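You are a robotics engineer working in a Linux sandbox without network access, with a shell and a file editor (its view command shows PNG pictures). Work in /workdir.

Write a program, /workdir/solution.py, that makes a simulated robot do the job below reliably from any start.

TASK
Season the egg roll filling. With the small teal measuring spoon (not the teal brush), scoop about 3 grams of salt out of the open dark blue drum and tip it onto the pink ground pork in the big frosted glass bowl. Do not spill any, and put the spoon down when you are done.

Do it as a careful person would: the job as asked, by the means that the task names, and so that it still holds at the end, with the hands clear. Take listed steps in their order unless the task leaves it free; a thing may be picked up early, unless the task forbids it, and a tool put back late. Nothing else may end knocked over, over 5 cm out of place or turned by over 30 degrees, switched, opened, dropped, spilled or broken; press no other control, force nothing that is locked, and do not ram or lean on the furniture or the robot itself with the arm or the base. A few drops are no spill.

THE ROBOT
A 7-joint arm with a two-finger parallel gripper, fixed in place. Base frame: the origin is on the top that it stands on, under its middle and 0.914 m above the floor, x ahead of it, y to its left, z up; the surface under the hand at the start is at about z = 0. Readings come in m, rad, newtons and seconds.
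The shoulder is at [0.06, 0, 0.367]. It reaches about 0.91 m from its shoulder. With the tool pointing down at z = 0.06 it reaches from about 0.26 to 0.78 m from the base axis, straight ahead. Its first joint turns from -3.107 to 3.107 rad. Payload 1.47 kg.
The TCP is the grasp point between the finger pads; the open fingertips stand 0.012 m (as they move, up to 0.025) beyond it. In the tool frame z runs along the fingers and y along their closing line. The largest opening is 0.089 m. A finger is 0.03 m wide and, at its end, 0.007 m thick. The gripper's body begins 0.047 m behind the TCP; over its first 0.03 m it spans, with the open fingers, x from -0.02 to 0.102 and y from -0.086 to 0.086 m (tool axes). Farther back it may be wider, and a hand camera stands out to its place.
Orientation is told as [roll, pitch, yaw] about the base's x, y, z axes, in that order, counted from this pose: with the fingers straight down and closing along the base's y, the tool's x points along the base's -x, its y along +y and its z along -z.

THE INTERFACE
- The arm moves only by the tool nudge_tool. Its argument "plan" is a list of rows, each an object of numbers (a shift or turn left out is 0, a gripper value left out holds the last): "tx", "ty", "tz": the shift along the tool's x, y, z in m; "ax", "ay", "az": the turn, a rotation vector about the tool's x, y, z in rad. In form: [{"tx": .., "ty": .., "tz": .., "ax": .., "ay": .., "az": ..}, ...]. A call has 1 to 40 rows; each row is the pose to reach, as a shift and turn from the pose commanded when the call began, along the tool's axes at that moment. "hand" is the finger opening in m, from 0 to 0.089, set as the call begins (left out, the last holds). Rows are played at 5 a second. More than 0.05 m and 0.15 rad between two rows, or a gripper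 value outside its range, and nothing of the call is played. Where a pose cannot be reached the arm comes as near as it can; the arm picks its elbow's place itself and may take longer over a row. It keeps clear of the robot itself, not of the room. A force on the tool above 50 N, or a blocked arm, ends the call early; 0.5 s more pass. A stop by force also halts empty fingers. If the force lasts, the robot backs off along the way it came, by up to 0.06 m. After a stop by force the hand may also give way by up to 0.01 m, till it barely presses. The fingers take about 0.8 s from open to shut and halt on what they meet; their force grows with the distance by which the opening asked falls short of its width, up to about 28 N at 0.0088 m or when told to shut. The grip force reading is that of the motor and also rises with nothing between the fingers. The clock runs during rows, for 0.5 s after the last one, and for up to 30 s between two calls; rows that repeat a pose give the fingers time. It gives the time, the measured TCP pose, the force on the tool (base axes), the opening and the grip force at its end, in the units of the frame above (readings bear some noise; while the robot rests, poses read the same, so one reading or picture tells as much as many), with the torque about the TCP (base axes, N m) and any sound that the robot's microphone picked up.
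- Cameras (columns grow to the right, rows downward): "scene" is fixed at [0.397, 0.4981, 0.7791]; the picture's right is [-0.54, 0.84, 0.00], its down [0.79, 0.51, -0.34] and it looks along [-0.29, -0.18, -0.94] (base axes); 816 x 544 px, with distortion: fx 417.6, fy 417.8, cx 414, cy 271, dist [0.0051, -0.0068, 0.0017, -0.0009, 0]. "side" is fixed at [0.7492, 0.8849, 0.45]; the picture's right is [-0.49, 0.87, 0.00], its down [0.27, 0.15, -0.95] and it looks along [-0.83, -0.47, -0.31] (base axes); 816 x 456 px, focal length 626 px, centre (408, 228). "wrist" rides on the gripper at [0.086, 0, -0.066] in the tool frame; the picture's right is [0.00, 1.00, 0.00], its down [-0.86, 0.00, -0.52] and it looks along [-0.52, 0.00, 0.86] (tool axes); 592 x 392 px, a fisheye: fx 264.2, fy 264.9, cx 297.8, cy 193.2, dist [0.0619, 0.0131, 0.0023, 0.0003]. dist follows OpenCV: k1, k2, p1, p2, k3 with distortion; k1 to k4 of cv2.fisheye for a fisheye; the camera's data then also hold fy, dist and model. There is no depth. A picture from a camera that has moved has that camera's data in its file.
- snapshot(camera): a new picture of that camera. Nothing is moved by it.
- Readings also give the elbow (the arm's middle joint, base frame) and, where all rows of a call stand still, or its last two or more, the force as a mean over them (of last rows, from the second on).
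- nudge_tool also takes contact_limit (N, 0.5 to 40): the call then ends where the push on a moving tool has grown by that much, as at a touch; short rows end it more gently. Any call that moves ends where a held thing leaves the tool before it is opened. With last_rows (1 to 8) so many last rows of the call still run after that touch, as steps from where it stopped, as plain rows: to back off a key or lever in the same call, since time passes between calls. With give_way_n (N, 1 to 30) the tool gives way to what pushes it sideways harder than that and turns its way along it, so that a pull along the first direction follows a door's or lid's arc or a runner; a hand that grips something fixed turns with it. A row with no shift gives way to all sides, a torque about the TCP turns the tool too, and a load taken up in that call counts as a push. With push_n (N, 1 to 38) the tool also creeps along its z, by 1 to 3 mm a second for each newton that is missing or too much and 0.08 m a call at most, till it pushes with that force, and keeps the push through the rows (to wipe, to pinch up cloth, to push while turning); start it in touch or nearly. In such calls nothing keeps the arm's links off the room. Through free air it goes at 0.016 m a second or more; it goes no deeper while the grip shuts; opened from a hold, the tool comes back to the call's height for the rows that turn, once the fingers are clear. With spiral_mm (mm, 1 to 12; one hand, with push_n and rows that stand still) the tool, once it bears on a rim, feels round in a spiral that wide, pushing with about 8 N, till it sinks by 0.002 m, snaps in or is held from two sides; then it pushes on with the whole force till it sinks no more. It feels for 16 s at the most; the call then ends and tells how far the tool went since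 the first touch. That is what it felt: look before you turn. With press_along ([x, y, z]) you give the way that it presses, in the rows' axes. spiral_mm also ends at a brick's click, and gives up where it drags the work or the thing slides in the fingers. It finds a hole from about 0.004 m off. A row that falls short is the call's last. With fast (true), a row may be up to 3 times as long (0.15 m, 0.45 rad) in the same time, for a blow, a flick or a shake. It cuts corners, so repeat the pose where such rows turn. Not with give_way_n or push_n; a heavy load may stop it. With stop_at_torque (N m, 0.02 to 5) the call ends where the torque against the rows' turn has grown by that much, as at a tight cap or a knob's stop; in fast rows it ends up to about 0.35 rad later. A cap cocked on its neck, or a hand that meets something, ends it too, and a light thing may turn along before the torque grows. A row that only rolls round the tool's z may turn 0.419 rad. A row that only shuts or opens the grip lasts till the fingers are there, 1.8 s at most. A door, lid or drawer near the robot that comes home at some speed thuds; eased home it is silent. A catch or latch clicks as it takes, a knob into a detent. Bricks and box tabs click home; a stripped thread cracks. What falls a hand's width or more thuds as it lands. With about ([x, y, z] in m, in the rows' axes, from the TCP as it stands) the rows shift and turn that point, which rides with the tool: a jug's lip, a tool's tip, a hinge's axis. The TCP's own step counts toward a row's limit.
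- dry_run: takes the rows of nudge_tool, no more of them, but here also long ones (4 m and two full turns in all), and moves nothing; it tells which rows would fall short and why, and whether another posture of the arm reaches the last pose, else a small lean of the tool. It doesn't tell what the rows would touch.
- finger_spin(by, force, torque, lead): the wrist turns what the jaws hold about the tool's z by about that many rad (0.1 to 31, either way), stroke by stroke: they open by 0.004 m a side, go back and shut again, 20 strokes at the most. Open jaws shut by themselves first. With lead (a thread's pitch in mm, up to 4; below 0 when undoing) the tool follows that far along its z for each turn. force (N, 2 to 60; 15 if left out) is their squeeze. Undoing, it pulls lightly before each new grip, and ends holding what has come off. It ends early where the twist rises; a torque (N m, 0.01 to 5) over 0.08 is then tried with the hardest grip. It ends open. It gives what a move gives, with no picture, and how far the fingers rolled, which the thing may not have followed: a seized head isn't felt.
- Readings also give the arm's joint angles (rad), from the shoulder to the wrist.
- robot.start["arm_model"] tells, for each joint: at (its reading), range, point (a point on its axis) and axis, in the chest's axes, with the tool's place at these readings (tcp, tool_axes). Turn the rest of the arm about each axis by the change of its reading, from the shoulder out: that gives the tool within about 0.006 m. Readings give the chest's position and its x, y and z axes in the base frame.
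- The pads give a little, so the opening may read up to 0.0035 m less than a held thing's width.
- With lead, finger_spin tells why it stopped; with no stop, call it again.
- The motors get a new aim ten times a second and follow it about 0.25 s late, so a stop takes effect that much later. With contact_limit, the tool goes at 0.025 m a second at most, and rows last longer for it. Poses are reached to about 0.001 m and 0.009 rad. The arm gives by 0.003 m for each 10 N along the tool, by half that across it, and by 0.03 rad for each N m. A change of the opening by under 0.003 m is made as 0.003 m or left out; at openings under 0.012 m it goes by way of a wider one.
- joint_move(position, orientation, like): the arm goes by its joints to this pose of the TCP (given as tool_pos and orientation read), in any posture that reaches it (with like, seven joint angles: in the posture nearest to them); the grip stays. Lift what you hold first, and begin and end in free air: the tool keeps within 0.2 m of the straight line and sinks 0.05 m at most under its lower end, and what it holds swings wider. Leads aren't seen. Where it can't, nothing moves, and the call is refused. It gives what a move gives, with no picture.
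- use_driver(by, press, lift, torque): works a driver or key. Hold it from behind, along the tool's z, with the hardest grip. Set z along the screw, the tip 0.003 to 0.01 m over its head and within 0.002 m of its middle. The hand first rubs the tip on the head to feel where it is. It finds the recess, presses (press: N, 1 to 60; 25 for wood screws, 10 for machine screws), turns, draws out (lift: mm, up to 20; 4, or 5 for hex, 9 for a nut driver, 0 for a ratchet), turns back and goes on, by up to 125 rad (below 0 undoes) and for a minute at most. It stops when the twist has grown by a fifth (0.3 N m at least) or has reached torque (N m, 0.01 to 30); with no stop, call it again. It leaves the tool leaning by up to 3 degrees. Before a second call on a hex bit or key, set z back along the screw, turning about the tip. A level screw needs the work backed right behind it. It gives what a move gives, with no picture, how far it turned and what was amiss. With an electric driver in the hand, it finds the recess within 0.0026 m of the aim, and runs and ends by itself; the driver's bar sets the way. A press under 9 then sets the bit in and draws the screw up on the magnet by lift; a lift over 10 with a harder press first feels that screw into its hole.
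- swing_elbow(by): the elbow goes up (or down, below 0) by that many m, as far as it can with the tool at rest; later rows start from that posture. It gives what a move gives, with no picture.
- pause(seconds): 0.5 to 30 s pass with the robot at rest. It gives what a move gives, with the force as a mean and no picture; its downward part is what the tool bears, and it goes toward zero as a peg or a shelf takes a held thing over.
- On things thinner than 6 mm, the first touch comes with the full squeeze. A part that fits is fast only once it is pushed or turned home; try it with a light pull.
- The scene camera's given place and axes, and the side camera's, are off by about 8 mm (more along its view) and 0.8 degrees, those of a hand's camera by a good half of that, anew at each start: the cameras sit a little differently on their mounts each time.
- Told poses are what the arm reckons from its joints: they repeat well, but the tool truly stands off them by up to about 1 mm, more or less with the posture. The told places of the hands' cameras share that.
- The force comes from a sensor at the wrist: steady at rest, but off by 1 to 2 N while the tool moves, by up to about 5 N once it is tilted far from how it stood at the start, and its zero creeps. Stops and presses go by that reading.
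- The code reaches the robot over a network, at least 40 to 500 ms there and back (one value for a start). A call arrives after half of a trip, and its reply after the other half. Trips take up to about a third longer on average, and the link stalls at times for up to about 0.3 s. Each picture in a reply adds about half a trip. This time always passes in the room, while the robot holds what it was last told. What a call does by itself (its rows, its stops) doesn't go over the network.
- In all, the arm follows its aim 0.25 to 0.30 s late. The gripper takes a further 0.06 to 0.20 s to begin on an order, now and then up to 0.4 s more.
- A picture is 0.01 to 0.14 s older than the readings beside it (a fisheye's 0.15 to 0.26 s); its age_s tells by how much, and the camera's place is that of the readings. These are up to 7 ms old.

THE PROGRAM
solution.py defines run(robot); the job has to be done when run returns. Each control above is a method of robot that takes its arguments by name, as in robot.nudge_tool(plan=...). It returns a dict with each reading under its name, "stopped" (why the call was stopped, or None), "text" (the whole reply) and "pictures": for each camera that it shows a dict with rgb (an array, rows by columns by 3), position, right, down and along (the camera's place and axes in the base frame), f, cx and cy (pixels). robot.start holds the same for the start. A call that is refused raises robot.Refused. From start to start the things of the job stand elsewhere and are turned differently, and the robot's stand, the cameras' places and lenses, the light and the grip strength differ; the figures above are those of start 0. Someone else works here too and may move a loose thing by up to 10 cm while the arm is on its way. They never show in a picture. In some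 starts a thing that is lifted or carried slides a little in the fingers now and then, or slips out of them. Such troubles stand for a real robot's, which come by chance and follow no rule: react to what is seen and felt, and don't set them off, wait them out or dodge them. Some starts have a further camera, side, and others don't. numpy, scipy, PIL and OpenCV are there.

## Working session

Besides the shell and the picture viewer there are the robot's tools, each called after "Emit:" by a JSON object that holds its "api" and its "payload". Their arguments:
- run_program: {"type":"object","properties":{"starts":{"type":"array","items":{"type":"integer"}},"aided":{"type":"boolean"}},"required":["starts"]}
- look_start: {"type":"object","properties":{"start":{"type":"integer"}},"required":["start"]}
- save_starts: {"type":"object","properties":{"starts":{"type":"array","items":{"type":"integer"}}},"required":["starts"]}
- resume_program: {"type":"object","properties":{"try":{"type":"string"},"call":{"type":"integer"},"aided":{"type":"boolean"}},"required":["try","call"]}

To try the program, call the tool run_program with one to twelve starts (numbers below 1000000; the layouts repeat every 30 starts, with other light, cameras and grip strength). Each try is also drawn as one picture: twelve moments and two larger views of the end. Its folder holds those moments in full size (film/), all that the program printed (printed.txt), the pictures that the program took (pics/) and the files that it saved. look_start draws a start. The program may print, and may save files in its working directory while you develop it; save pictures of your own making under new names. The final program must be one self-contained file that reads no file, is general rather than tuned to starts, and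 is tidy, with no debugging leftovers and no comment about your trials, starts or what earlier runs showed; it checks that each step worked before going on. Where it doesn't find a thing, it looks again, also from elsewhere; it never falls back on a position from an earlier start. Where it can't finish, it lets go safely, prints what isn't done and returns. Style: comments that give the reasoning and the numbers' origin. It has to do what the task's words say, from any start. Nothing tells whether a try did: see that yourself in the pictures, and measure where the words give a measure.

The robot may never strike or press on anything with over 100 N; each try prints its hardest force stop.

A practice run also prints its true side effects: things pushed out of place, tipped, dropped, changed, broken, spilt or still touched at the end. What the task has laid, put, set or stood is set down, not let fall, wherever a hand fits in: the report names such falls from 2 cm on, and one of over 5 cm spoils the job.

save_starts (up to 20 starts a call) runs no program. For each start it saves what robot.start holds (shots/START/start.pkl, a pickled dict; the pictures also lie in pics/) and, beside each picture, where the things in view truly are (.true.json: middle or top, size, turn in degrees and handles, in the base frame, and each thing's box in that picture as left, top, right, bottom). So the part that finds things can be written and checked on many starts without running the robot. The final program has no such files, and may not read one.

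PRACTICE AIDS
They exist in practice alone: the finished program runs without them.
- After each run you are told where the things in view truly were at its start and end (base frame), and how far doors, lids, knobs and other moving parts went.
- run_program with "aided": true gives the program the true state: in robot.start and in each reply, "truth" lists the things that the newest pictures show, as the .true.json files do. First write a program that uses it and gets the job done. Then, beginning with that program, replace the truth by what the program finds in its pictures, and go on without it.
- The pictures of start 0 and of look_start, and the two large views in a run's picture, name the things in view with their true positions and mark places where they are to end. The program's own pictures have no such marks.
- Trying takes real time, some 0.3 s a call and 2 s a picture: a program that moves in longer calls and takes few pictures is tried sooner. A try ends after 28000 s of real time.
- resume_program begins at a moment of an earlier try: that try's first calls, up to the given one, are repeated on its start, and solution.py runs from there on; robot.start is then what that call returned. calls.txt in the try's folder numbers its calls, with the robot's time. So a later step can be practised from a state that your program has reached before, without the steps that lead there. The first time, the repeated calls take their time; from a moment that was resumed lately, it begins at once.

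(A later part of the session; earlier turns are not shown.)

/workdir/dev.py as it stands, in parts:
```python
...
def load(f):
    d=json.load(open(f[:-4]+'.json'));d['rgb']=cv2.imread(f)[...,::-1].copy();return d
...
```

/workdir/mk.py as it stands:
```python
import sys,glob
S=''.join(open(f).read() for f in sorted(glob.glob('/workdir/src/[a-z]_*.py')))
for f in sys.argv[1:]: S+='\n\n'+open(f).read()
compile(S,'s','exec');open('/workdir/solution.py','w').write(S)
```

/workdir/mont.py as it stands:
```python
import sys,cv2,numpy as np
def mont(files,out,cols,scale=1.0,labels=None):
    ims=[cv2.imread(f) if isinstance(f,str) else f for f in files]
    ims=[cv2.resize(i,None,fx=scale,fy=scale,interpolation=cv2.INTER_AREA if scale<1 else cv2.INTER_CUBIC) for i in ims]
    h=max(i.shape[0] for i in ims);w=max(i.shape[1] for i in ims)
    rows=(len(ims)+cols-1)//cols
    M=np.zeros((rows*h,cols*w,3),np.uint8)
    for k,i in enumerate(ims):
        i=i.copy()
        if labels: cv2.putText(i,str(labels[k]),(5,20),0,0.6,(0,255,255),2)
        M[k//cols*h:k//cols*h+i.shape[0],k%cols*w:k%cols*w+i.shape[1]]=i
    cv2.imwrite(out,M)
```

Emit:
{"api": "run_program", "payload": {"starts": [90,98,99,100,101,102]}}

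```text
start 90: the program crashed; ended at 201 s after 110 calls; force stops 0; side effects: measuring spoon is still touched; picture: runs/025_start90/film.png
truly, at the start (base frame, m): teal measuring spoon middle [0.027, 0.458, 0.003], turned 39.0 degrees; salt drum middle [0.26, 0.46, 0.064], turned 0.0 degrees; frosted glass bowl middle [0.02, 0.676, 0.078], turned 0.0 degrees; cornstarch lid middle [-0.245, 0.247, 0.148], turned 0.0 degrees; teal pastry brush middle [-0.112, 0.391, 0.062], turned 109.0 degrees; brush cup middle [-0.105, 0.375, 0.038], turned 0.0 degrees; cornstarch canister middle [-0.245, 0.247, 0.076], turned 0.0 degrees; oyster sauce cap middle [-0.426, 0.25, 0.29], turned 112.0 degrees; egg roll wrapper middle [0.041, 0.26, 0.005], its own corners [[-0.057, 0.177, 0.003], [0.12, 0.161, 0.005], [0.136, 0.339, 0.005], [-0.041, 0.355, 0.004]], 100% lying open; egg roll wrapper middle [0.038, 0.258, 0.003], its own corners [[-0.056, 0.172, 0.002], [0.121, 0.162, 0.002], [0.132, 0.34, 0.003], [-0.046, 0.35, 0.002]], 100% lying open; egg roll wrapper middle [0.043, 0.255, 0.004], its own corners [[-0.04, 0.158, 0.004], [0.137, 0.17, 0.004], [0.126, 0.348, 0.004], [-0.052, 0.336, 0.004]], 100% lying open; egg roll wrapper middle [0.044, 0.259, 0.002], its own corners [[-0.043, 0.165, 0.002], [0.135, 0.171, 0.001], [0.13, 0.349, 0.002], [-0.048, 0.343, 0.002]], 100% lying open; egg roll wrapper middle [0.041, 0.257, 0.001], its own corners [[-0.051, 0.168, 0.001], [0.128, 0.164, 0.001], [0.132, 0.343, 0.001], [-0.047, 0.346, 0.001]], 100% lying open; big fluted bowl middle [-0.297, 0.511, 0.054], turned 0.0 degrees; carrot piece middle [-0.149, 0.597, 0.02], turned 100.0 degrees; carrot piece middle [-0.136, 0.624, 0.023], turned 20.0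 degrees
truly, at the end (base frame, m): teal measuring spoon middle [0.097, 0.589, 0.174], turned -60.0 degrees; salt drum middle [0.26, 0.46, 0.064], turned 0.0 degrees; frosted glass bowl middle [0.02, 0.676, 0.078], turned 0.0 degrees; cutting board middle [0.028, 0.734, 0.008], turned 8.0 degrees; teal pastry brush middle [-0.112, 0.391, 0.062], turned 109.0 degrees; carrot piece middle [-0.149, 0.597, 0.02], turned 100.0 degrees; brush cup middle [-0.105, 0.375, 0.038], turned 0.0 degrees; garlic powder jar middle [0.285, 0.815, 0.056], turned 15.0 degrees; egg roll middle [0.237, 0.27, 0.018], turned 87.0 degrees; egg roll wrapper middle [0.041, 0.26, 0.005], its own corners [[-0.057, 0.177, 0.003], [0.12, 0.161, 0.005], [0.136, 0.339, 0.005], [-0.041, 0.355, 0.004]], 100% lying open; egg roll wrapper middle [0.044, 0.259, 0.002], its own corners [[-0.043, 0.165, 0.002], [0.135, 0.171, 0.001], [0.13, 0.349, 0.002], [-0.048, 0.343, 0.002]], 100% lying open; egg roll wrapper middle [0.038, 0.258, 0.003], its own corners [[-0.056, 0.172, 0.002], [0.121, 0.162, 0.002], [0.132, 0.34, 0.003], [-0.046, 0.35, 0.002]], 100% lying open; egg roll wrapper middle [0.043, 0.255, 0.004], its own corners [[-0.04, 0.158, 0.004], [0.137, 0.17, 0.004], [0.126, 0.348, 0.004], [-0.052, 0.336, 0.004]], 100% lying open; egg roll wrapper middle [0.041, 0.257, 0.001], its own corners [[-0.051, 0.168, 0.001], [0.128, 0.164, 0.001], [0.132, 0.343, 0.001], [-0.047, 0.346, 0.001]], 100% lying open; egg roll middle [0.282, 0.27, 0.018], turned 90.0 degrees; egg roll middle [0.327, 0.27, 0.018], turned 93.0 degrees
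66 surve ; 89 begin ; 96 begin 0.13 sw [0.03,0.0,0.0,-0.17]; 115 pick True; 133 begin 0.55 tr [-0.02,0.45]; 141 touch 4; 145 put_d ; 156 begin 0.21 sw [0.08,0.0,0.79,0.0]; 169 touch 3; 175 pick True; 183 begin 0.38 tr [2.62,0.96]; stroke 0.0030 3.07; Traceback (most recent call last):
  File "<frozen runpy>", line 203, in _run_module_as_main
  File "<frozen runpy>", line 88, in _run_code
  File "solution.py", line 1591, in run
    def run(robot): _run(Spy(robot))
                    ~~~~^^^^^^^^^^^^
  File "solution.py", line 1554, in run
    if job.season():
       ~~~~~~~~~~^^
  File "solution.py", line 1536, in season
    self.work()
    ~~~~~~~~~^^
  File "solution.py", line 1506, in work
    self.sprinkle()
    ~~~~~~~~~~~~~^^
  File "solution.py", line 1496, in sprinkle
    self.empty_cup(self.tips_on_pork, over_pork)
    ~~~~~~~~~~~~~~^^^^^^^^^^^^^^^^^^^^^^^^^^^^^^
  File "solution.py", line 1439, in empty_cup
    plan = self.begin(self.plans_for(tips())[2 * failed:])
  File "solution.py", line 1572, in g
    x=f"{r.merit:.2f} {'sw' if r.lead is None else 'tr'} {np.round(n.p[:2] if isinstance(n,Pose) else n,2).tolist()}".replace(', ',',')
                                                          ~~~~~~~~^^^^^^^^^^^^^^^^^^^^^^^^^^^^^^^^^^^^^^^^
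    return _wrapfunc(a, 'round', decimals=decimals, out=out)
    return _wrapit(obj, method, *args, **kwds)
    result = getattr(arr, method)(*args, **kwds)
TypeError: unsupported operand type(s) for *: 'NoneType' and 'float'

start 98: the program crashed; ended at 207 s after 85 calls; force stops 0; side effects: measuring spoon is still touched; picture: runs/025_start98/film.png
truly, at the start (base frame, m): teal measuring spoon middle [0.068, 0.462, 0.003], turned -141.0 degrees; salt drum middle [0.26, 0.46, 0.064], turned 0.0 degrees; frosted glass bowl middle [0.02, 0.676, 0.078], turned 0.0 degrees; egg roll middle [0.237, 0.27, 0.018], turned 87.0 degrees; egg roll wrapper middle [0.041, 0.26, 0.005], its own corners [[-0.057, 0.177, 0.003], [0.12, 0.161, 0.005], [0.136, 0.339, 0.005], [-0.041, 0.355, 0.004]], 100% lying open; egg roll wrapper middle [0.043, 0.255, 0.004], its own corners [[-0.04, 0.158, 0.004], [0.137, 0.17, 0.004], [0.126, 0.348, 0.004], [-0.052, 0.336, 0.004]], 100% lying open; egg roll middle [0.282, 0.27, 0.018], turned 90.0 degrees; egg roll wrapper middle [0.044, 0.259, 0.002], its own corners [[-0.043, 0.165, 0.002], [0.135, 0.171, 0.001], [0.13, 0.349, 0.002], [-0.048, 0.343, 0.002]], 100% lying open; egg roll wrapper middle [0.038, 0.258, 0.003], its own corners [[-0.056, 0.172, 0.002], [0.121, 0.162, 0.002], [0.132, 0.34, 0.003], [-0.046, 0.35, 0.002]], 100% lying open; egg roll middle [0.327, 0.27, 0.018], turned 93.0 degrees; teal pastry brush middle [-0.112, 0.391, 0.062], turned 109.0 degrees; steel tray middle [0.33, 0.27, 0.009], turned 0.0 degrees; brush cup middle [-0.105, 0.375, 0.038], turned 0.0 degrees; egg roll middle [0.372, 0.27, 0.018], turned 96.0 degrees; cornstarch lid middle [-0.245, 0.247, 0.148], turned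 0.0 degrees
truly, at the end (base frame, m): teal measuring spoon middle [0.222, 0.491, 0.158], turned 140.0 degrees; salt drum middle [0.26, 0.46, 0.064], turned 0.0 degrees; frosted glass bowl middle [0.02, 0.676, 0.078], turned 0.0 degrees; egg roll middle [0.237, 0.27, 0.018], turned 87.0 degrees; egg roll middle [0.282, 0.27, 0.018], turned 90.0 degrees; egg roll middle [0.327, 0.27, 0.018], turned 93.0 degrees; steel tray middle [0.33, 0.27, 0.009], turned 0.0 degrees; cutting board middle [0.028, 0.734, 0.008], turned 8.0 degrees; egg roll middle [0.372, 0.27, 0.018], turned 96.0 degrees; egg middle [0.502, 0.527, 0.025], turned -11.0 degrees; egg roll wrapper middle [0.041, 0.26, 0.005], its own corners [[-0.057, 0.177, 0.003], [0.12, 0.161, 0.005], [0.136, 0.339, 0.005], [-0.041, 0.355, 0.004]], 100% lying open; garlic powder jar middle [0.285, 0.815, 0.056], turned 15.0 degrees; egg roll wrapper middle [0.044, 0.259, 0.002], its own corners [[-0.043, 0.165, 0.002], [0.135, 0.171, 0.001], [0.13, 0.349, 0.002], [-0.048, 0.343, 0.002]], 100% lying open; egg roll wrapper middle [0.043, 0.255, 0.004], its own corners [[-0.04, 0.158, 0.004], [0.137, 0.17, 0.004], [0.126, 0.348, 0.004], [-0.052, 0.336, 0.004]], 100% lying open; egg roll wrapper middle [0.038, 0.258, 0.003], its own corners [[-0.056, 0.172, 0.002], [0.121, 0.162, 0.002], [0.132, 0.34, 0.003], [-0.046, 0.35, 0.002]], 100% lying open; onion piece middle [-0.072, 0.668, 0.022], turned 30.0 degrees
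72 surve ; 109 begin -0.07 sw [0.08,0.0,0.66,0.0]; 131 pick True; 140 begin 0.38 tr [6.02,0.96]; stroke 0.0030 1.81; stroke 0.0035 2.05; stroke 0.0041 2.37; stroke 0.0043 2.62; stroke 0.0048 3.43; Traceback (most recent call last):
  File "<frozen runpy>", line 203, in _run_module_as_main
  File "<frozen runpy>", line 88, in _run_code
  File "solution.py", line 1591, in run
    def run(robot): _run(Spy(robot))
                    ~~~~^^^^^^^^^^^^
  File "solution.py", line 1554, in run
    if job.season():
       ~~~~~~~~~~^^
  File "solution.py", line 1536, in season
    self.work()
    ~~~~~~~~~^^
  File "solution.py", line 1504, in work
    self.measure_out()
    ~~~~~~~~~~~~~~~~^^
  File "solution.py", line 1461, in measure_out
    self.return_salt()
    ~~~~~~~~~~~~~~~~^^
  File "solution.py", line 1450, in return_salt
    self.empty_cup(self.tips_in_drum)
    ~~~~~~~~~~~~~~^^^^^^^^^^^^^^^^^^^
  File "solution.py", line 1439, in empty_cup
    plan = self.begin(self.plans_for(tips())[2 * failed:])
  File "solution.py", line 1572, in g
    x=f"{r.merit:.2f} {'sw' if r.lead is None else 'tr'} {np.round(n.p[:2] if isinstance(n,Pose) else n,2).tolist()}".replace(', ',',')
                                                          ~~~~~~~~^^^^^^^^^^^^^^^^^^^^^^^^^^^^^^^^^^^^^^^^
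    return _wrapfunc(a, 'round', decimals=decimals, out=out)
    return _wrapit(obj, method, *args, **kwds)
    result = getattr(arr, method)(*args, **kwds)
TypeError: unsupported operand type(s) for *: 'NoneType' and 'float'

start 99: the program crashed; ended at 283 s after 110 calls; force stops 0; side effects: measuring spoon is still touched; picture: runs/025_start99/film.png
truly, at the start (base frame, m): teal measuring spoon middle [0.072, 0.42, 0.003], turned -136.0 degrees; salt drum middle [0.26, 0.46, 0.064], turned 0.0 degrees; frosted glass bowl middle [0.02, 0.676, 0.078], turned 0.0 degrees; egg roll middle [0.372, 0.27, 0.018], turned 96.0 degrees; egg roll middle [0.327, 0.27, 0.018], turned 93.0 degrees; steel tray middle [0.33, 0.27, 0.009], turned 0.0 degrees; egg roll middle [0.282, 0.27, 0.018], turned 90.0 degrees; egg roll middle [0.237, 0.27, 0.018], turned 87.0 degrees; kitchen scale middle [0.67, 0.3, 0.009], turned 0.0 degrees; egg middle [0.502, 0.527, 0.025], turned -11.0 degrees; egg middle [0.561, 0.529, 0.025], turned -43.0 degrees; kitchen scale tare button middle [0.725, 0.214, 0.019], slid to -0.0 (shut 0.0, open 0.002); white plate middle [0.535, 0.568, 0.012], turned 0.0 degrees
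truly, at the end (base frame, m): teal measuring spoon middle [0.057, 0.579, 0.173], turned -100.0 degrees; salt drum middle [0.26, 0.46, 0.064], turned 0.0 degrees; frosted glass bowl middle [0.02, 0.676, 0.078], turned 0.0 degrees; onion piece middle [-0.072, 0.668, 0.022], turned 30.0 degrees; teal pastry brush middle [-0.112, 0.391, 0.062], turned 109.0 degrees; cutting board middle [0.028, 0.734, 0.008], turned 8.0 degrees; brush cup middle [-0.105, 0.375, 0.038], turned 0.0 degrees; egg roll wrapper middle [0.041, 0.26, 0.005], its own corners [[-0.057, 0.177, 0.003], [0.12, 0.161, 0.005], [0.136, 0.339, 0.005], [-0.041, 0.355, 0.004]], 100% lying open; egg roll wrapper middle [0.044, 0.259, 0.002], its own corners [[-0.043, 0.165, 0.002], [0.135, 0.171, 0.001], [0.13, 0.349, 0.002], [-0.048, 0.343, 0.002]], 100% lying open; egg roll wrapper middle [0.038, 0.258, 0.003], its own corners [[-0.056, 0.172, 0.002], [0.121, 0.162, 0.002], [0.132, 0.34, 0.003], [-0.046, 0.35, 0.002]], 100% lying open; egg roll wrapper middle [0.043, 0.255, 0.004], its own corners [[-0.04, 0.158, 0.004], [0.137, 0.17, 0.004], [0.126, 0.348, 0.004], [-0.052, 0.336, 0.004]], 100% lying open; egg roll middle [0.237, 0.27, 0.018], turned 87.0 degrees; big fluted bowl middle [-0.297, 0.511, 0.054], turned 0.0 degrees; garlic powder jar middle [0.285, 0.815, 0.056], turned 15.0 degrees; egg roll middle [0.282, 0.27, 0.018], turned 90.0 degrees; cornstarch lid middle [-0.245, 0.247, 0.148], turned 0.0 degrees
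truly, parts that move: kitchen scale tare button slides from 0 (shut) to 2 (open) mm: -0 at the start, -0 to -0 on the way, -0 at the end
74 surve ; 113 begin 0.08 sw [0.08,0.0,0.66,0.0]; 136 pick True; 146 begin 0.36 tr [0.26,0.96]; stroke 0.0030 0.72; stroke 0.0041 1.03; stroke 0.0051 1.03; stroke 0.0063 1.36; stroke 0.0071 1.35; stroke 0.0081 1.88; stroke 0.0085 2.15; stroke 0.0091 2.45; stroke 0.0093 2.61; stroke 0.0098 2.68; Traceback (most recent call last):
  File "<frozen runpy>", line 203, in _run_module_as_main
  File "<frozen runpy>", line 88, in _run_code
  File "solution.py", line 1591, in run
    def run(robot): _run(Spy(robot))
                    ~~~~^^^^^^^^^^^^
  File "solution.py", line 1554, in run
    if job.season():
       ~~~~~~~~~~^^
  File "solution.py", line 1536, in season
    self.work()
    ~~~~~~~~~^^
  File "solution.py", line 1506, in work
    self.sprinkle()
    ~~~~~~~~~~~~~^^
  File "solution.py", line 1496, in sprinkle
    self.empty_cup(self.tips_on_pork, over_pork)
    ~~~~~~~~~~~~~~^^^^^^^^^^^^^^^^^^^^^^^^^^^^^^
  File "solution.py", line 1439, in empty_cup
    plan = self.begin(self.plans_for(tips())[2 * failed:])
  File "solution.py", line 1572, in g
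    x=f"{r.merit:.2f} {'sw' if r.lead is None else 'tr'} {np.round(n.p[:2] if isinstance(n,Pose) else n,2).tolist()}".replace(', ',',')
                                                          ~~~~~~~~^^^^^^^^^^^^^^^^^^^^^^^^^^^^^^^^^^^^^^^^
    return _wrapfunc(a, 'round', decimals=decimals, out=out)
    return _wrapit(obj, method, *args, **kwds)
    result = getattr(arr, method)(*args, **kwds)
TypeError: unsupported operand type(s) for *: 'NoneType' and 'float'

start 100: the program crashed; ended at 347 s after 164 calls; force stops 0; side effects: measuring spoon is still touched; picture: runs/025_start100/film.png
truly, at the start (base frame, m): teal measuring spoon middle [0.054, 0.474, 0.003], turned 34.0 degrees; salt drum middle [0.26, 0.46, 0.064], turned 0.0 degrees; frosted glass bowl middle [0.02, 0.676, 0.078], turned 0.0 degrees; cornstarch lid middle [-0.245, 0.247, 0.148], turned 0.0 degrees; teal pastry brush middle [-0.112, 0.391, 0.062], turned 109.0 degrees; brush cup middle [-0.105, 0.375, 0.038], turned 0.0 degrees; cornstarch canister middle [-0.245, 0.247, 0.076], turned 0.0 degrees; big fluted bowl middle [-0.297, 0.511, 0.054], turned 0.0 degrees; egg roll wrapper middle [0.041, 0.26, 0.005], its own corners [[-0.057, 0.177, 0.003], [0.12, 0.161, 0.005], [0.136, 0.339, 0.005], [-0.041, 0.355, 0.004]], 100% lying open; egg roll wrapper middle [0.038, 0.258, 0.003], its own corners [[-0.056, 0.172, 0.002], [0.121, 0.162, 0.002], [0.132, 0.34, 0.003], [-0.046, 0.35, 0.002]], 100% lying open; oyster sauce bottle middle [-0.426, 0.25, 0.147], turned 112.0 degrees; egg roll wrapper middle [0.043, 0.255, 0.004], its own corners [[-0.04, 0.158, 0.004], [0.137, 0.17, 0.004], [0.126, 0.348, 0.004], [-0.052, 0.336, 0.004]], 100% lying open; egg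 roll wrapper middle [0.044, 0.259, 0.002], its own corners [[-0.043, 0.165, 0.002], [0.135, 0.171, 0.001], [0.13, 0.349, 0.002], [-0.048, 0.343, 0.002]], 100% lying open; carrot piece middle [-0.149, 0.597, 0.02], turned 100.0 degrees; carrot piece middle [-0.136, 0.624, 0.023], turned 20.0 degrees
truly, at the end (base frame, m): teal measuring spoon middle [0.035, 0.604, 0.175], turned -140.0 degrees; salt drum middle [0.26, 0.46, 0.064], turned 0.0 degrees; frosted glass bowl middle [0.02, 0.676, 0.078], turned 0.0 degrees; carrot piece middle [-0.136, 0.624, 0.023], turned 20.0 degrees; cutting board middle [0.028, 0.734, 0.008], turned 8.0 degrees; carrot piece middle [-0.149, 0.597, 0.02], turned 100.0 degrees; teal pastry brush middle [-0.112, 0.391, 0.062], turned 109.0 degrees; brush cup middle [-0.105, 0.375, 0.038], turned 0.0 degrees; garlic powder lid middle [-0.24, 0.665, 0.008], turned 0.0 degrees; big fluted bowl middle [-0.297, 0.511, 0.054], turned 0.0 degrees; garlic powder jar middle [0.285, 0.815, 0.056], turned 15.0 degrees; egg roll wrapper middle [0.041, 0.26, 0.005], its own corners [[-0.057, 0.177, 0.003], [0.12, 0.161, 0.005], [0.136, 0.339, 0.005], [-0.041, 0.355, 0.004]], 100% lying open; egg roll wrapper middle [0.044, 0.259, 0.002], its own corners [[-0.043, 0.165, 0.002], [0.135, 0.171, 0.001], [0.13, 0.349, 0.002], [-0.048, 0.343, 0.002]], 100% lying open; egg roll wrapper middle [0.038, 0.258, 0.003], its own corners [[-0.056, 0.172, 0.002], [0.121, 0.162, 0.002], [0.132, 0.34, 0.003], [-0.046, 0.35, 0.002]], 100% lying open; egg roll wrapper middle [0.043, 0.255, 0.004], its own corners [[-0.04, 0.158, 0.004], [0.137, 0.17, 0.004], [0.126, 0.348, 0.004], [-0.052, 0.336, 0.004]], 100% lying open; egg roll middle [0.237, 0.27, 0.018],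 turned 87.0 degrees
89 surve ; 112 begin ; 124 begin -0.01 sw [0.0,0.0,0.0,-0.17]; 140 touch 3; 147 pick True; 163 begin 0.46 tr [0.03,0.42]; 172 touch 5; 177 put_d ; 193 begin 0.16 sw [0.08,0.0,0.79,0.0]; [216 nudge_tool z0.093 stopped in row 6: the held thing left the tool; th ] Mishap: the spoon slipped out of the fingers.
233 begin 0.27 sw [0.08,0.0,0.79,0.0]; 250 touch 3; 256 pick True; 288 begin 0.38 sw [0.0,0.96]; 289 check 11; stroke 0.0030 1.40; stroke 0.0037 1.80; stroke 0.0042 1.82; stroke 0.0050 2.96; Traceback (most recent call last):
  File "<frozen runpy>", line 203, in _run_module_as_main
  File "<frozen runpy>", line 88, in _run_code
  File "solution.py", line 1591, in run
    def run(robot): _run(Spy(robot))
                    ~~~~^^^^^^^^^^^^
  File "solution.py", line 1554, in run
    if job.season():
       ~~~~~~~~~~^^
  File "solution.py", line 1536, in season
    self.work()
    ~~~~~~~~~^^
  File "solution.py", line 1506, in work
    self.sprinkle()
    ~~~~~~~~~~~~~^^
  File "solution.py", line 1496, in sprinkle
    self.empty_cup(self.tips_on_pork, over_pork)
    ~~~~~~~~~~~~~~^^^^^^^^^^^^^^^^^^^^^^^^^^^^^^
  File "solution.py", line 1439, in empty_cup
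    plan = self.begin(self.plans_for(tips())[2 * failed:])
  File "solution.py", line 1572, in g
    x=f"{r.merit:.2f} {'sw' if r.lead is None else 'tr'} {np.round(n.p[:2] if isinstance(n,Pose) else n,2).tolist()}".replace(', ',',')
                                                          ~~~~~~~~^^^^^^^^^^^^^^^^^^^^^^^^^^^^^^^^^^^^^^^^
    return _wrapfunc(a, 'round', decimals=decimals, out=out)
    return _wrapit(obj, method, *args, **kwds)
    result = getattr(arr, method)(*args, **kwds)
TypeError: unsupported operand type(s) for *: 'NoneType' and 'float'

start 101: the program crashed; ended at 173 s after 82 calls; force stops 0; side effects: measuring spoon is still touched; picture: runs/025_start101/film.png
truly, at the start (base frame, m): teal measuring spoon middle [0.281, 0.281, 0.003], turned -62.0 degrees; salt drum middle [0.474, 0.177, 0.064], turned -45.0 degrees; frosted glass bowl middle [0.457, 0.499, 0.078], turned -45.0 degrees; egg roll middle [0.387, -0.005, 0.018], turned 48.0 degrees; egg roll middle [0.419, -0.036, 0.018], turned 51.0 degrees; egg roll middle [0.355, 0.027, 0.018], turned 45.0 degrees; steel tray middle [0.389, -0.007, 0.009], turned -45.0 degrees; egg roll middle [0.323, 0.059, 0.018], turned 42.0 degrees; egg middle [0.692, 0.054, 0.025], turned -56.0 degrees; egg middle [0.735, 0.013, 0.025], turned -88.0 degrees; white plate middle [0.745, 0.059, 0.012], turned -45.0 degrees; egg roll wrapper middle [0.177, 0.19, 0.005], its own corners [[0.049, 0.201, 0.003], [0.163, 0.065, 0.005], [0.301, 0.179, 0.005], [0.186, 0.315, 0.004]], 100% lying open; egg roll wrapper middle [0.179, 0.187, 0.002], its own corners [[0.051, 0.182, 0.002], [0.181, 0.061, 0.001], [0.303, 0.191, 0.002], [0.173, 0.312, 0.002]], 100% lying open;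 egg roll wrapper middle [0.175, 0.185, 0.004], its own corners [[0.048, 0.176, 0.004], [0.182, 0.059, 0.004], [0.3, 0.193, 0.004], [0.165, 0.31, 0.004]], 100% lying open; egg roll wrapper middle [0.175, 0.188, 0.001], its own corners [[0.047, 0.19, 0.001], [0.171, 0.061, 0.001], [0.3, 0.185, 0.001], [0.176, 0.313, 0.001]], 100% lying open; egg roll wrapper middle [0.174, 0.19, 0.003], its own corners [[0.046, 0.197, 0.002], [0.165, 0.064, 0.002], [0.298, 0.183, 0.003], [0.179, 0.316, 0.002]], 100% lying open
truly, at the end (base frame, m): teal measuring spoon middle [0.424, 0.4, 0.172], turned -140.0 degrees; salt drum middle [0.474, 0.177, 0.064], turned -45.0 degrees; frosted glass bowl middle [0.457, 0.499, 0.078], turned -45.0 degrees; onion piece middle [0.386, 0.559, 0.022], turned -15.0 degrees; cutting board middle [0.503, 0.535, 0.008], turned -36.0 degrees; carrot piece middle [0.281, 0.563, 0.02], turned 55.0 degrees; teal pastry brush middle [0.162, 0.391, 0.062], turned 64.0 degrees; brush cup middle [0.155, 0.375, 0.038], turned -45.0 degrees; egg roll wrapper middle [0.177, 0.19, 0.005], its own corners [[0.049, 0.201, 0.003], [0.163, 0.065, 0.005], [0.301, 0.179, 0.005], [0.186, 0.315, 0.004]], 100% lying open; egg roll wrapper middle [0.179, 0.187, 0.002], its own corners [[0.051, 0.182, 0.002], [0.181, 0.061, 0.001], [0.303, 0.191, 0.002], [0.173, 0.312, 0.002]], 100% lying open; egg roll wrapper middle [0.174, 0.19, 0.003], its own corners [[0.046, 0.197, 0.002], [0.165, 0.064, 0.002], [0.298, 0.183, 0.003], [0.179, 0.316, 0.002]], 100% lying open; egg roll wrapper middle [0.175, 0.185, 0.004], its own corners [[0.048, 0.176, 0.004], [0.182, 0.059, 0.004], [0.3, 0.193, 0.004], [0.165, 0.31, 0.004]], 100% lying open; garlic powder jar middle [0.742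, 0.41, 0.056], turned -30.0 degrees; garlic powder lid middle [0.265, 0.675, 0.008], turned -45.0 degrees; egg roll middle [0.323, 0.059, 0.018], turned 42.0 degrees; big fluted bowl middle [0.116, 0.607, 0.054], turned -45.0 degrees
60 surve ; 95 begin 0.16 sw [0.08,0.0,0.79,0.0]; 108 touch 3; 114 pick True; 133 begin 0.12 tr [0.79,0.96]; 134 check 9; stroke 0.0030 2.05; 156 check 5; stroke 0.0033 2.61; stroke 0.0035 2.95; Traceback (most recent call last):
  File "<frozen runpy>", line 203, in _run_module_as_main
  File "<frozen runpy>", line 88, in _run_code
  File "solution.py", line 1591, in run
    def run(robot): _run(Spy(robot))
                    ~~~~^^^^^^^^^^^^
  File "solution.py", line 1554, in run
    if job.season():
       ~~~~~~~~~~^^
  File "solution.py", line 1536, in season
    self.work()
    ~~~~~~~~~^^
  File "solution.py", line 1506, in work
    self.sprinkle()
    ~~~~~~~~~~~~~^^
  File "solution.py", line 1496, in sprinkle
    self.empty_cup(self.tips_on_pork, over_pork)
    ~~~~~~~~~~~~~~^^^^^^^^^^^^^^^^^^^^^^^^^^^^^^
  File "solution.py", line 1439, in empty_cup
    plan = self.begin(self.plans_for(tips())[2 * failed:])
  File "solution.py", line 1572, in g
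    x=f"{r.merit:.2f} {'sw' if r.lead is None else 'tr'} {np.round(n.p[:2] if isinstance(n,Pose) else n,2).tolist()}".replace(', ',',')
                                                          ~~~~~~~~^^^^^^^^^^^^^^^^^^^^^^^^^^^^^^^^^^^^^^^^
    return _wrapfunc(a, 'round', decimals=decimals, out=out)
    return _wrapit(obj, method, *args, **kwds)
    result = getattr(arr, method)(*args, **kwds)
TypeError: unsupported operand type(s) for *: 'NoneType' and 'float'

start 102: the program crashed; ended at 1438 s after 726 calls; force stops 0; side effects: measuring spoon is still touched; picture: runs/025_start102/film.png
truly, at the start (base frame, m): teal measuring spoon middle [0.381, 0.333, 0.003], turned -39.0 degrees; salt drum middle [0.474, 0.177, 0.064], turned -45.0 degrees; frosted glass bowl middle [0.457, 0.499, 0.078], turned -45.0 degrees; cornstarch lid middle [-0.034, 0.383, 0.148], turned -45.0 degrees; teal pastry brush middle [0.162, 0.391, 0.062], turned 64.0 degrees; brush cup middle [0.155, 0.375, 0.038], turned -45.0 degrees; cornstarch canister middle [-0.034, 0.383, 0.076], turned -45.0 degrees; egg roll wrapper middle [0.177, 0.19, 0.005], its own corners [[0.049, 0.201, 0.003], [0.163, 0.065, 0.005], [0.301, 0.179, 0.005], [0.186, 0.315, 0.004]], 100% lying open; egg roll wrapper middle [0.174, 0.19, 0.003], its own corners [[0.046, 0.197, 0.002], [0.165, 0.064, 0.002], [0.298, 0.183, 0.003], [0.179, 0.316, 0.002]], 100% lying open; egg roll wrapper middle [0.175, 0.185, 0.004], its own corners [[0.048, 0.176, 0.004], [0.182, 0.059, 0.004], [0.3, 0.193, 0.004], [0.165, 0.31, 0.004]], 100% lying open; egg roll wrapper middle [0.179, 0.187, 0.002], its own corners [[0.051, 0.182, 0.002], [0.181, 0.061, 0.001], [0.303, 0.191, 0.002], [0.173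, 0.312, 0.002]], 100% lying open; big fluted bowl middle [0.116, 0.607, 0.054], turned -45.0 degrees; oyster sauce bottle middle [-0.16, 0.513, 0.147], turned 67.0 degrees; carrot piece middle [0.31, 0.573, 0.023], turned -25.0 degrees; egg roll middle [0.323, 0.059, 0.018], turned 42.0 degrees; garlic powder lid middle [0.265, 0.675, 0.008], turned -45.0 degrees
truly, at the end (base frame, m): teal measuring spoon middle [0.416, 0.401, 0.171], turned -140.0 degrees; salt drum middle [0.474, 0.177, 0.064], turned -45.0 degrees; frosted glass bowl middle [0.457, 0.499, 0.078], turned -45.0 degrees; cutting board middle [0.503, 0.535, 0.008], turned -36.0 degrees; carrot piece middle [0.31, 0.573, 0.023], turned -25.0 degrees; teal pastry brush middle [0.162, 0.391, 0.062], turned 64.0 degrees; brush cup middle [0.155, 0.375, 0.038], turned -45.0 degrees; garlic powder jar middle [0.742, 0.41, 0.056], turned -30.0 degrees; egg roll wrapper middle [0.177, 0.19, 0.005], its own corners [[0.049, 0.201, 0.003], [0.163, 0.065, 0.005], [0.301, 0.179, 0.005], [0.186, 0.315, 0.004]], 100% lying open; garlic powder lid middle [0.265, 0.675, 0.008], turned -45.0 degrees; egg roll wrapper middle [0.179, 0.187, 0.002], its own corners [[0.051, 0.182, 0.002], [0.181, 0.061, 0.001], [0.303, 0.191, 0.002], [0.173, 0.312, 0.002]], 100% lying open; egg roll wrapper middle [0.175, 0.185, 0.004], its own corners [[0.048, 0.176, 0.004], [0.182, 0.059, 0.004], [0.3, 0.193, 0.004], [0.165, 0.31, 0.004]], 100% lying open; egg roll middle [0.323, 0.059, 0.018], turned 42.0 degrees; big fluted bowl middle [0.116, 0.607, 0.054], turned -45.0 degrees; egg roll middle [0.355, 0.027, 0.018], turned 45.0 degrees; egg roll middle [0.387, -0.005, 0.018], turned 48.0 degrees
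truly, parts that move: gas can cover turns from 0 (shut) to 100 (open) degrees: -0 at the start, -0 to -0 on the way, -0 at the end; gas stove knob turns from 0 (shut) to 165 (open) degrees: 0 at the start, 0 to 0 on the way, 0 at the end; linen drawer slides from 0 (shut) to 360 (open) mm: 0 at the start, 0 to 0 on the way, 0 at the end
1208 begin ; 1220 begin 0.31 sw [0.05,0.0,0.0,0.0]; 1235 touch 5; [1240 nudge_tool z0.090 stopped in row 5: the held thing left the tool; th ] Mishap: the spoon slipped out of the fingers.
1249 begin ; 1258 begin 0.21 sw [0.05,3.14,0.0,0.0]; 1273 touch 3; 1279 pick True; 1289 begin 0.62 tr [0.34,0.3]; 1297 touch 8; 1302 put_d ; 1317 begin 0.26 sw [0.08,0.0,0.79,0.0]; 1333 touch 3; [1338 nudge_tool z0.073 stopped in row 4: the held thing left the tool; th ] Mishap: the spoon slipped out of the fingers.
1353 begin 0.26 sw [0.08,0.0,0.79,0.0]; 1368 touch 3; 1374 pick True; 1394 begin 0.13 tr [0.79,0.96]; 1395 check 23; stroke 0.0030 2.24; stroke 0.0032 2.20; stroke 0.0038 2.77; Traceback (most recent call last):
  File "<frozen runpy>", line 203, in _run_module_as_main
  File "<frozen runpy>", line 88, in _run_code
  File "solution.py", line 1591, in run
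    def run(robot): _run(Spy(robot))
                    ~~~~^^^^^^^^^^^^
  File "solution.py", line 1554, in run
    if job.season():
       ~~~~~~~~~~^^
  File "solution.py", line 1536, in season
    self.work()
    ~~~~~~~~~^^
  File "solution.py", line 1506, in work
    self.sprinkle()
    ~~~~~~~~~~~~~^^
  File "solution.py", line 1496, in sprinkle
    self.empty_cup(self.tips_on_pork, over_pork)
    ~~~~~~~~~~~~~~^^^^^^^^^^^^^^^^^^^^^^^^^^^^^^
  File "solution.py", line 1439, in empty_cup
    plan = self.begin(self.plans_for(tips())[2 * failed:])
  File "solution.py", line 1572, in g
    x=f"{r.merit:.2f} {'sw' if r.lead is None else 'tr'} {np.round(n.p[:2] if isinstance(n,Pose) else n,2).tolist()}".replace(', ',',')
                                                          ~~~~~~~~^^^^^^^^^^^^^^^^^^^^^^^^^^^^^^^^^^^^^^^^
    return _wrapfunc(a, 'round', decimals=decimals, out=out)
    return _wrapit(obj, method, *args, **kwds)
    result = getattr(arr, method)(*args, **kwds)
TypeError: unsupported operand type(s) for *: 'NoneType' and 'float'
```

```bash
cd /workdir && sed -i "s/{np.round(n.p\[:2\] if isinstance(n,Pose) else n,2).tolist()}/{'' if n is None else np.round(n.p[:2] if isinstance(n,Pose) else n,2).tolist()}/" tr.py && grep -n "n is None" tr.py | cut -c1-80; python mk.py tr.py; head -c 1200 runs/025_start102/printed.txt; echo; python - <<'E'
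import glob,json,numpy as np
F=sorted(glob.glob('runs/025_start102/pics/*_wrist.json'));print(len(F))
T=[float(l.split()[1]) for l in open('runs/025_start102/calls.txt') if l.split()[-1]=='snapshot'];print(len(T))
print(' | '.join(f"{i}:{T[i-1]:.0f}s {np.round(json.load(open(f))['position'],2).tolist()}".replace(', ',',') for i,f in enumerate(F) if i%3==1 and i<len(T)))
E
```

```text
11:            x=f"{r.merit:.2f} {'sw' if r.lead is None else 'tr'} {'' if n is 
130 surve ; 157 begin ; 157 begin ; 166 begin 0.09 sw [0.31,0.29]; 179 touch 5; 184 slide True; 192 begin ; 192 begin ; 201 begin -0.00 sw [0.29,0.31]; 214 touch 7; 219 slide True; 244 begin ; 244 begin ; 254 begin 0.09 sw [0.31,0.29]; 267 touch 4; 272 slide True; 281 begin ; 281 begin ; 290 begin 0.07 sw [0.29,0.31]; 304 touch 7; 308 slide True; 335 begin ; 335 begin ; 345 begin 0.15 sw [0.32,0.31]; 358 touch 4; 362 slide True; 371 begin ; 371 begin ; 380 begin 0.06 sw [0.29,0.31]; 393 touch 5; 397 slide True; 423 begin ; 423 begin ; 433 begin 0.15 sw [0.32,0.31]; 446 touch 4; 450 slide True; 459 begin ; 459 begin ; 467 begin 0.04 sw [0.29,0.31]; 480 touch 5; 485 slide True; Mishap: could not get hold of the spoon.
580 surve ; 603 begin ; 603 begin ; 613 begin 0.15 sw [0.34,0.31]; 627 touch 4; [630 nudge_tool z0.034 stopped in row 7: the force on the tool changed by ] 630 slide True; 638 begin ; 638 begin ; 648 begin 0.09 sw [0.33,0.31]; 661 touch 4; 664 slide True; 673 begin ; 673 begin ; 682 begin 0.10 sw [0.34,0.31]; 695 touch 5; 699 slide True; 708 begin ; 708 begin ; 717 begin 0.08 sw [0.36,0.3]; 729 touch 6; 733 slide True; 742 begin ; 742 begin ; 754 begin 0.15 sw [0.37,0.2
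135
134
1:6s [0.13,0.39,0.47] | 4:21s [0.5,0.2,0.47] | 7:40s [0.37,0.39,0.47] | 10:64s [0.03,0.39,0.47] | 13:92s [-0.18,0.69,0.47] | 16:124s [0.46,0.62,0.47] | 19:167s [0.31,0.28,0.27] | 22:225s [0.26,0.29,0.26] | 25:240s [0.31,0.27,0.47] | 28:292s [0.31,0.27,0.26] | 31:328s [0.25,0.31,0.47] | 34:369s [0.29,0.28,0.26] | 37:413s [0.31,0.34,0.47] | 40:434s [0.31,0.27,0.27] | 43:492s [0.26,0.28,0.26] | 46:507s [0.31,0.27,0.47] | 49:524s [0.34,0.32,0.47] | 52:539s [0.49,0.14,0.47] | 55:557s [0.34,0.51,0.47] | 58:581s [0.15,0.31,0.47] | 61:649s [0.26,0.33,0.27] | 64:706s [0.3,0.28,0.26] | 67:756s [0.29,0.18,0.17] | 70:772s [0.33,0.34,0.47] | 73:795s [0.29,0.19,0.17] | 76:812s [0.38,0.29,0.47] | 79:841s [0.4,0.36,0.47] | 82:862s [0.29,0.18,0.17] | 85:878s [0.33,0.34,0.47] | 88:895s [0.34,0.36,0.47] | 91:909s [0.44,0.18,0.47] | 94:928s [0.13,0.33,0.47] | 97:955s [0.24,0.68,0.47] | 100:993s [0.29,0.18,0.17] | 103:1009s [0.38,0.29,0.47] | 106:1040s [0.4,0.36,0.47] | 109:1063s [0.29,0.19,0.17] | 112:1098s [0.33,0.29,0.47] | 115:1167s [0.29,0.36,0.17] | 118:1205s [0.31,0.23,0.27] | 121:1245s [0.24,0.28,0.22] | 124:1305s [0.34,0.16,0.22] | 127:1344s [0.34,0.23,0.27] | 130:1375s [0.34,0.23,0.27] | 133:1420s [0.44,0.14,0.29]
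```

```bash
cd /workdir && tail -c +1200 runs/025_start102/printed.txt | head -c 1300; echo; python - <<'E'
import glob,cv2
from mont import mont
F=sorted(glob.glob('runs/025_start102/pics/*_wrist.png'))
ix=[19,20,21,22,24,26,27,28,29,31,33,34]
mont([F[i] for i in ix],'v/a.png',4,.62,ix)
E
grep -h -A12 '"teal measuring spoon"' shots/12/pics/*scene.true.json | tr -d ' \n' | head -c 400
```

```text
28]; 756 slide False; 779 begin ; 779 begin ; 790 begin 0.19 sw [0.37,0.28]; 791 slide False; 816 begin ; 816 begin ; 826 begin 0.19 sw [0.37,0.28]; 828 slide False; 851 begin ; 851 begin ; 861 begin 0.18 sw [0.37,0.28]; 862 slide False; Mishap: could not get hold of the spoon.
957 surve ; 978 begin ; 978 begin ; 988 begin 0.19 sw [0.37,0.28]; 989 slide False; 1014 begin ; 1014 begin ; 1025 begin 0.20 sw [0.37,0.28]; 1026 slide False; 1050 begin ; 1050 begin ; 1062 begin 0.20 sw [0.37,0.28]; 1075 touch 3; 1079 slide True; 1106 begin ; 1122 begin -0.08 sw [0.05,0.0,-0.61,-0.17]; 1143 pick True; 1151 begin 0.57 tr [0.3,0.3]; 1159 touch 4; 1164 put_d ; 1179 begin 0.27 sw [0.08,0.0,0.79,0.0]; [1200 nudge_tool z0.129 stopped in row 8: the held thing left the tool; th ] Mishap: the spoon slipped out of the fingers.
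1208 begin ; 1220 begin 0.31 sw [0.05,0.0,0.0,0.0]; 1235 touch 5; [1240 nudge_tool z0.090 stopped in row 5: the held thing left the tool; th ] Mishap: the spoon slipped out of the fingers.
1249 begin ; 1258 begin 0.21 sw [0.05,3.14,0.0,0.0]; 1273 touch 3; 1279 pick True; 1289 begin 0.62 tr [0.34,0.3]; 1297 touch 8; 1302 put_d ; 1317 begin 0.26 sw [0.08,0.0,0.79,0.0]; 1333 touch 3; [1338 nudge_tool z0.073 stopped in row 4: the held thing left the tool; th ] Mishap: the spoon 
{"time_s":0.0,"things":[{"name":"tealmeasuringspoon","centre":[0.381,0.333,0.003],"size":[0.13,0.031,0.014],"yaw":-39.0,"tilt":5,"foot_top_z":[-0.01,0.016],"handles":[[0.398,0.32,0.005]],"box":[309,329,351,342]},{"name":"saltdrum","centre":[0.474,0.177,0.064],"size":[0.092,0.092,0.128],"yaw":-45.0,"tilt":0,"foot_top_z":[0.0,0.128],"box":[357,310,393,371]},{"name":"frostedglassbowl","centre":[0.457
```

View /workdir/v/a.png

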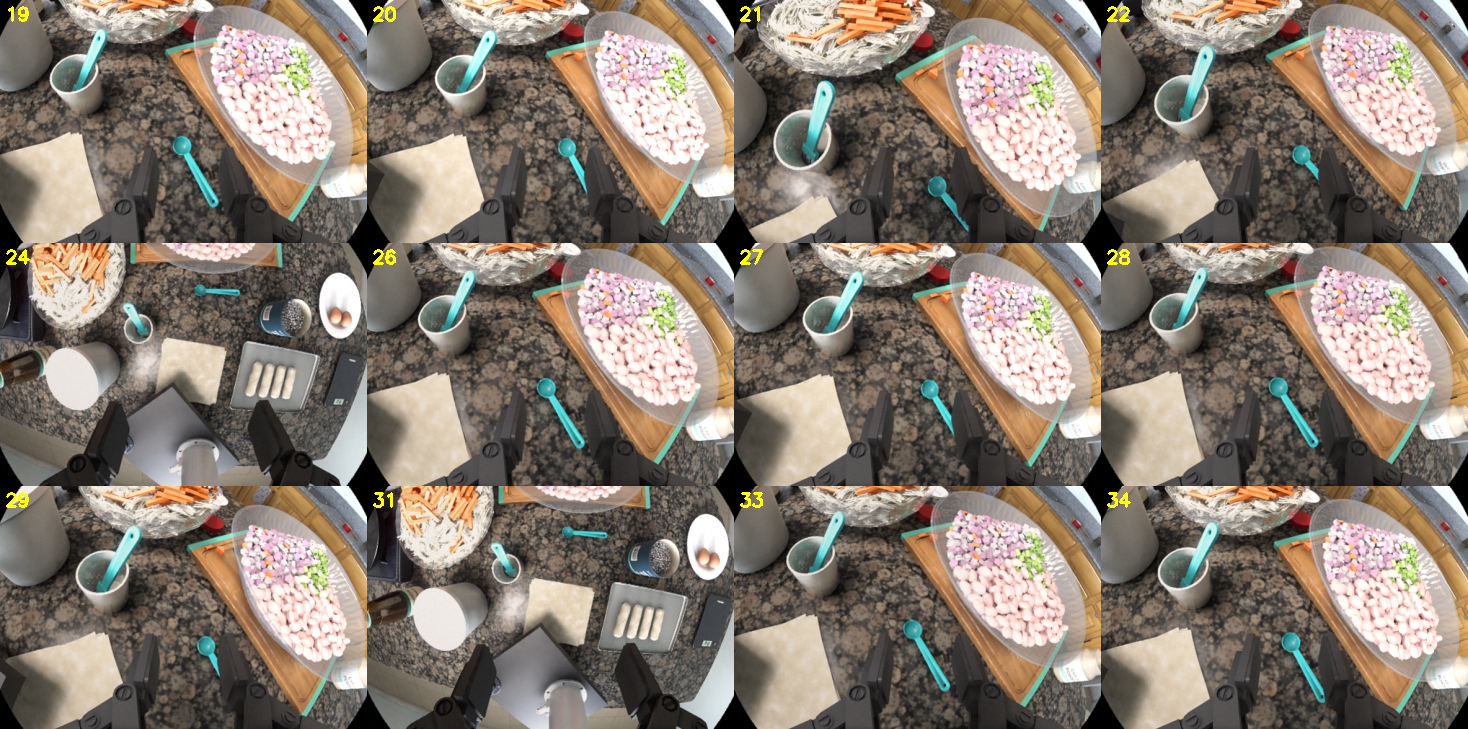

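```bash
cd /workdir && ls && wc -l src/*.py
```

```text
base.py
built.py
cam.py
cups.py
cv.py
dev.py
e1.py
e2.py
e3.py
e4.py
e5.py
e6.py
e7.py
ed.py
hv.py
kin.py
lab.py
mk.py
mont.py
pics
pv.py
runs
shots
sl.py
solution.py
sp.py
src
src_bak4
start0
summ.py
t.py
t2.py
t3.py
tr.py
v
x.py
x1.py
x2.py
x2d.py
x2h.py
x3.py
x4.py
y.py
   14 src/a_head.py
   85 src/b_geom.py
  158 src/c_arm.py
  149 src/d_cam.py
   45 src/e_hand.py
  150 src/f_spoon.py
  187 src/g_room.py
  245 src/h_plan.py
  526 src/i_job.py
 1559 total
```

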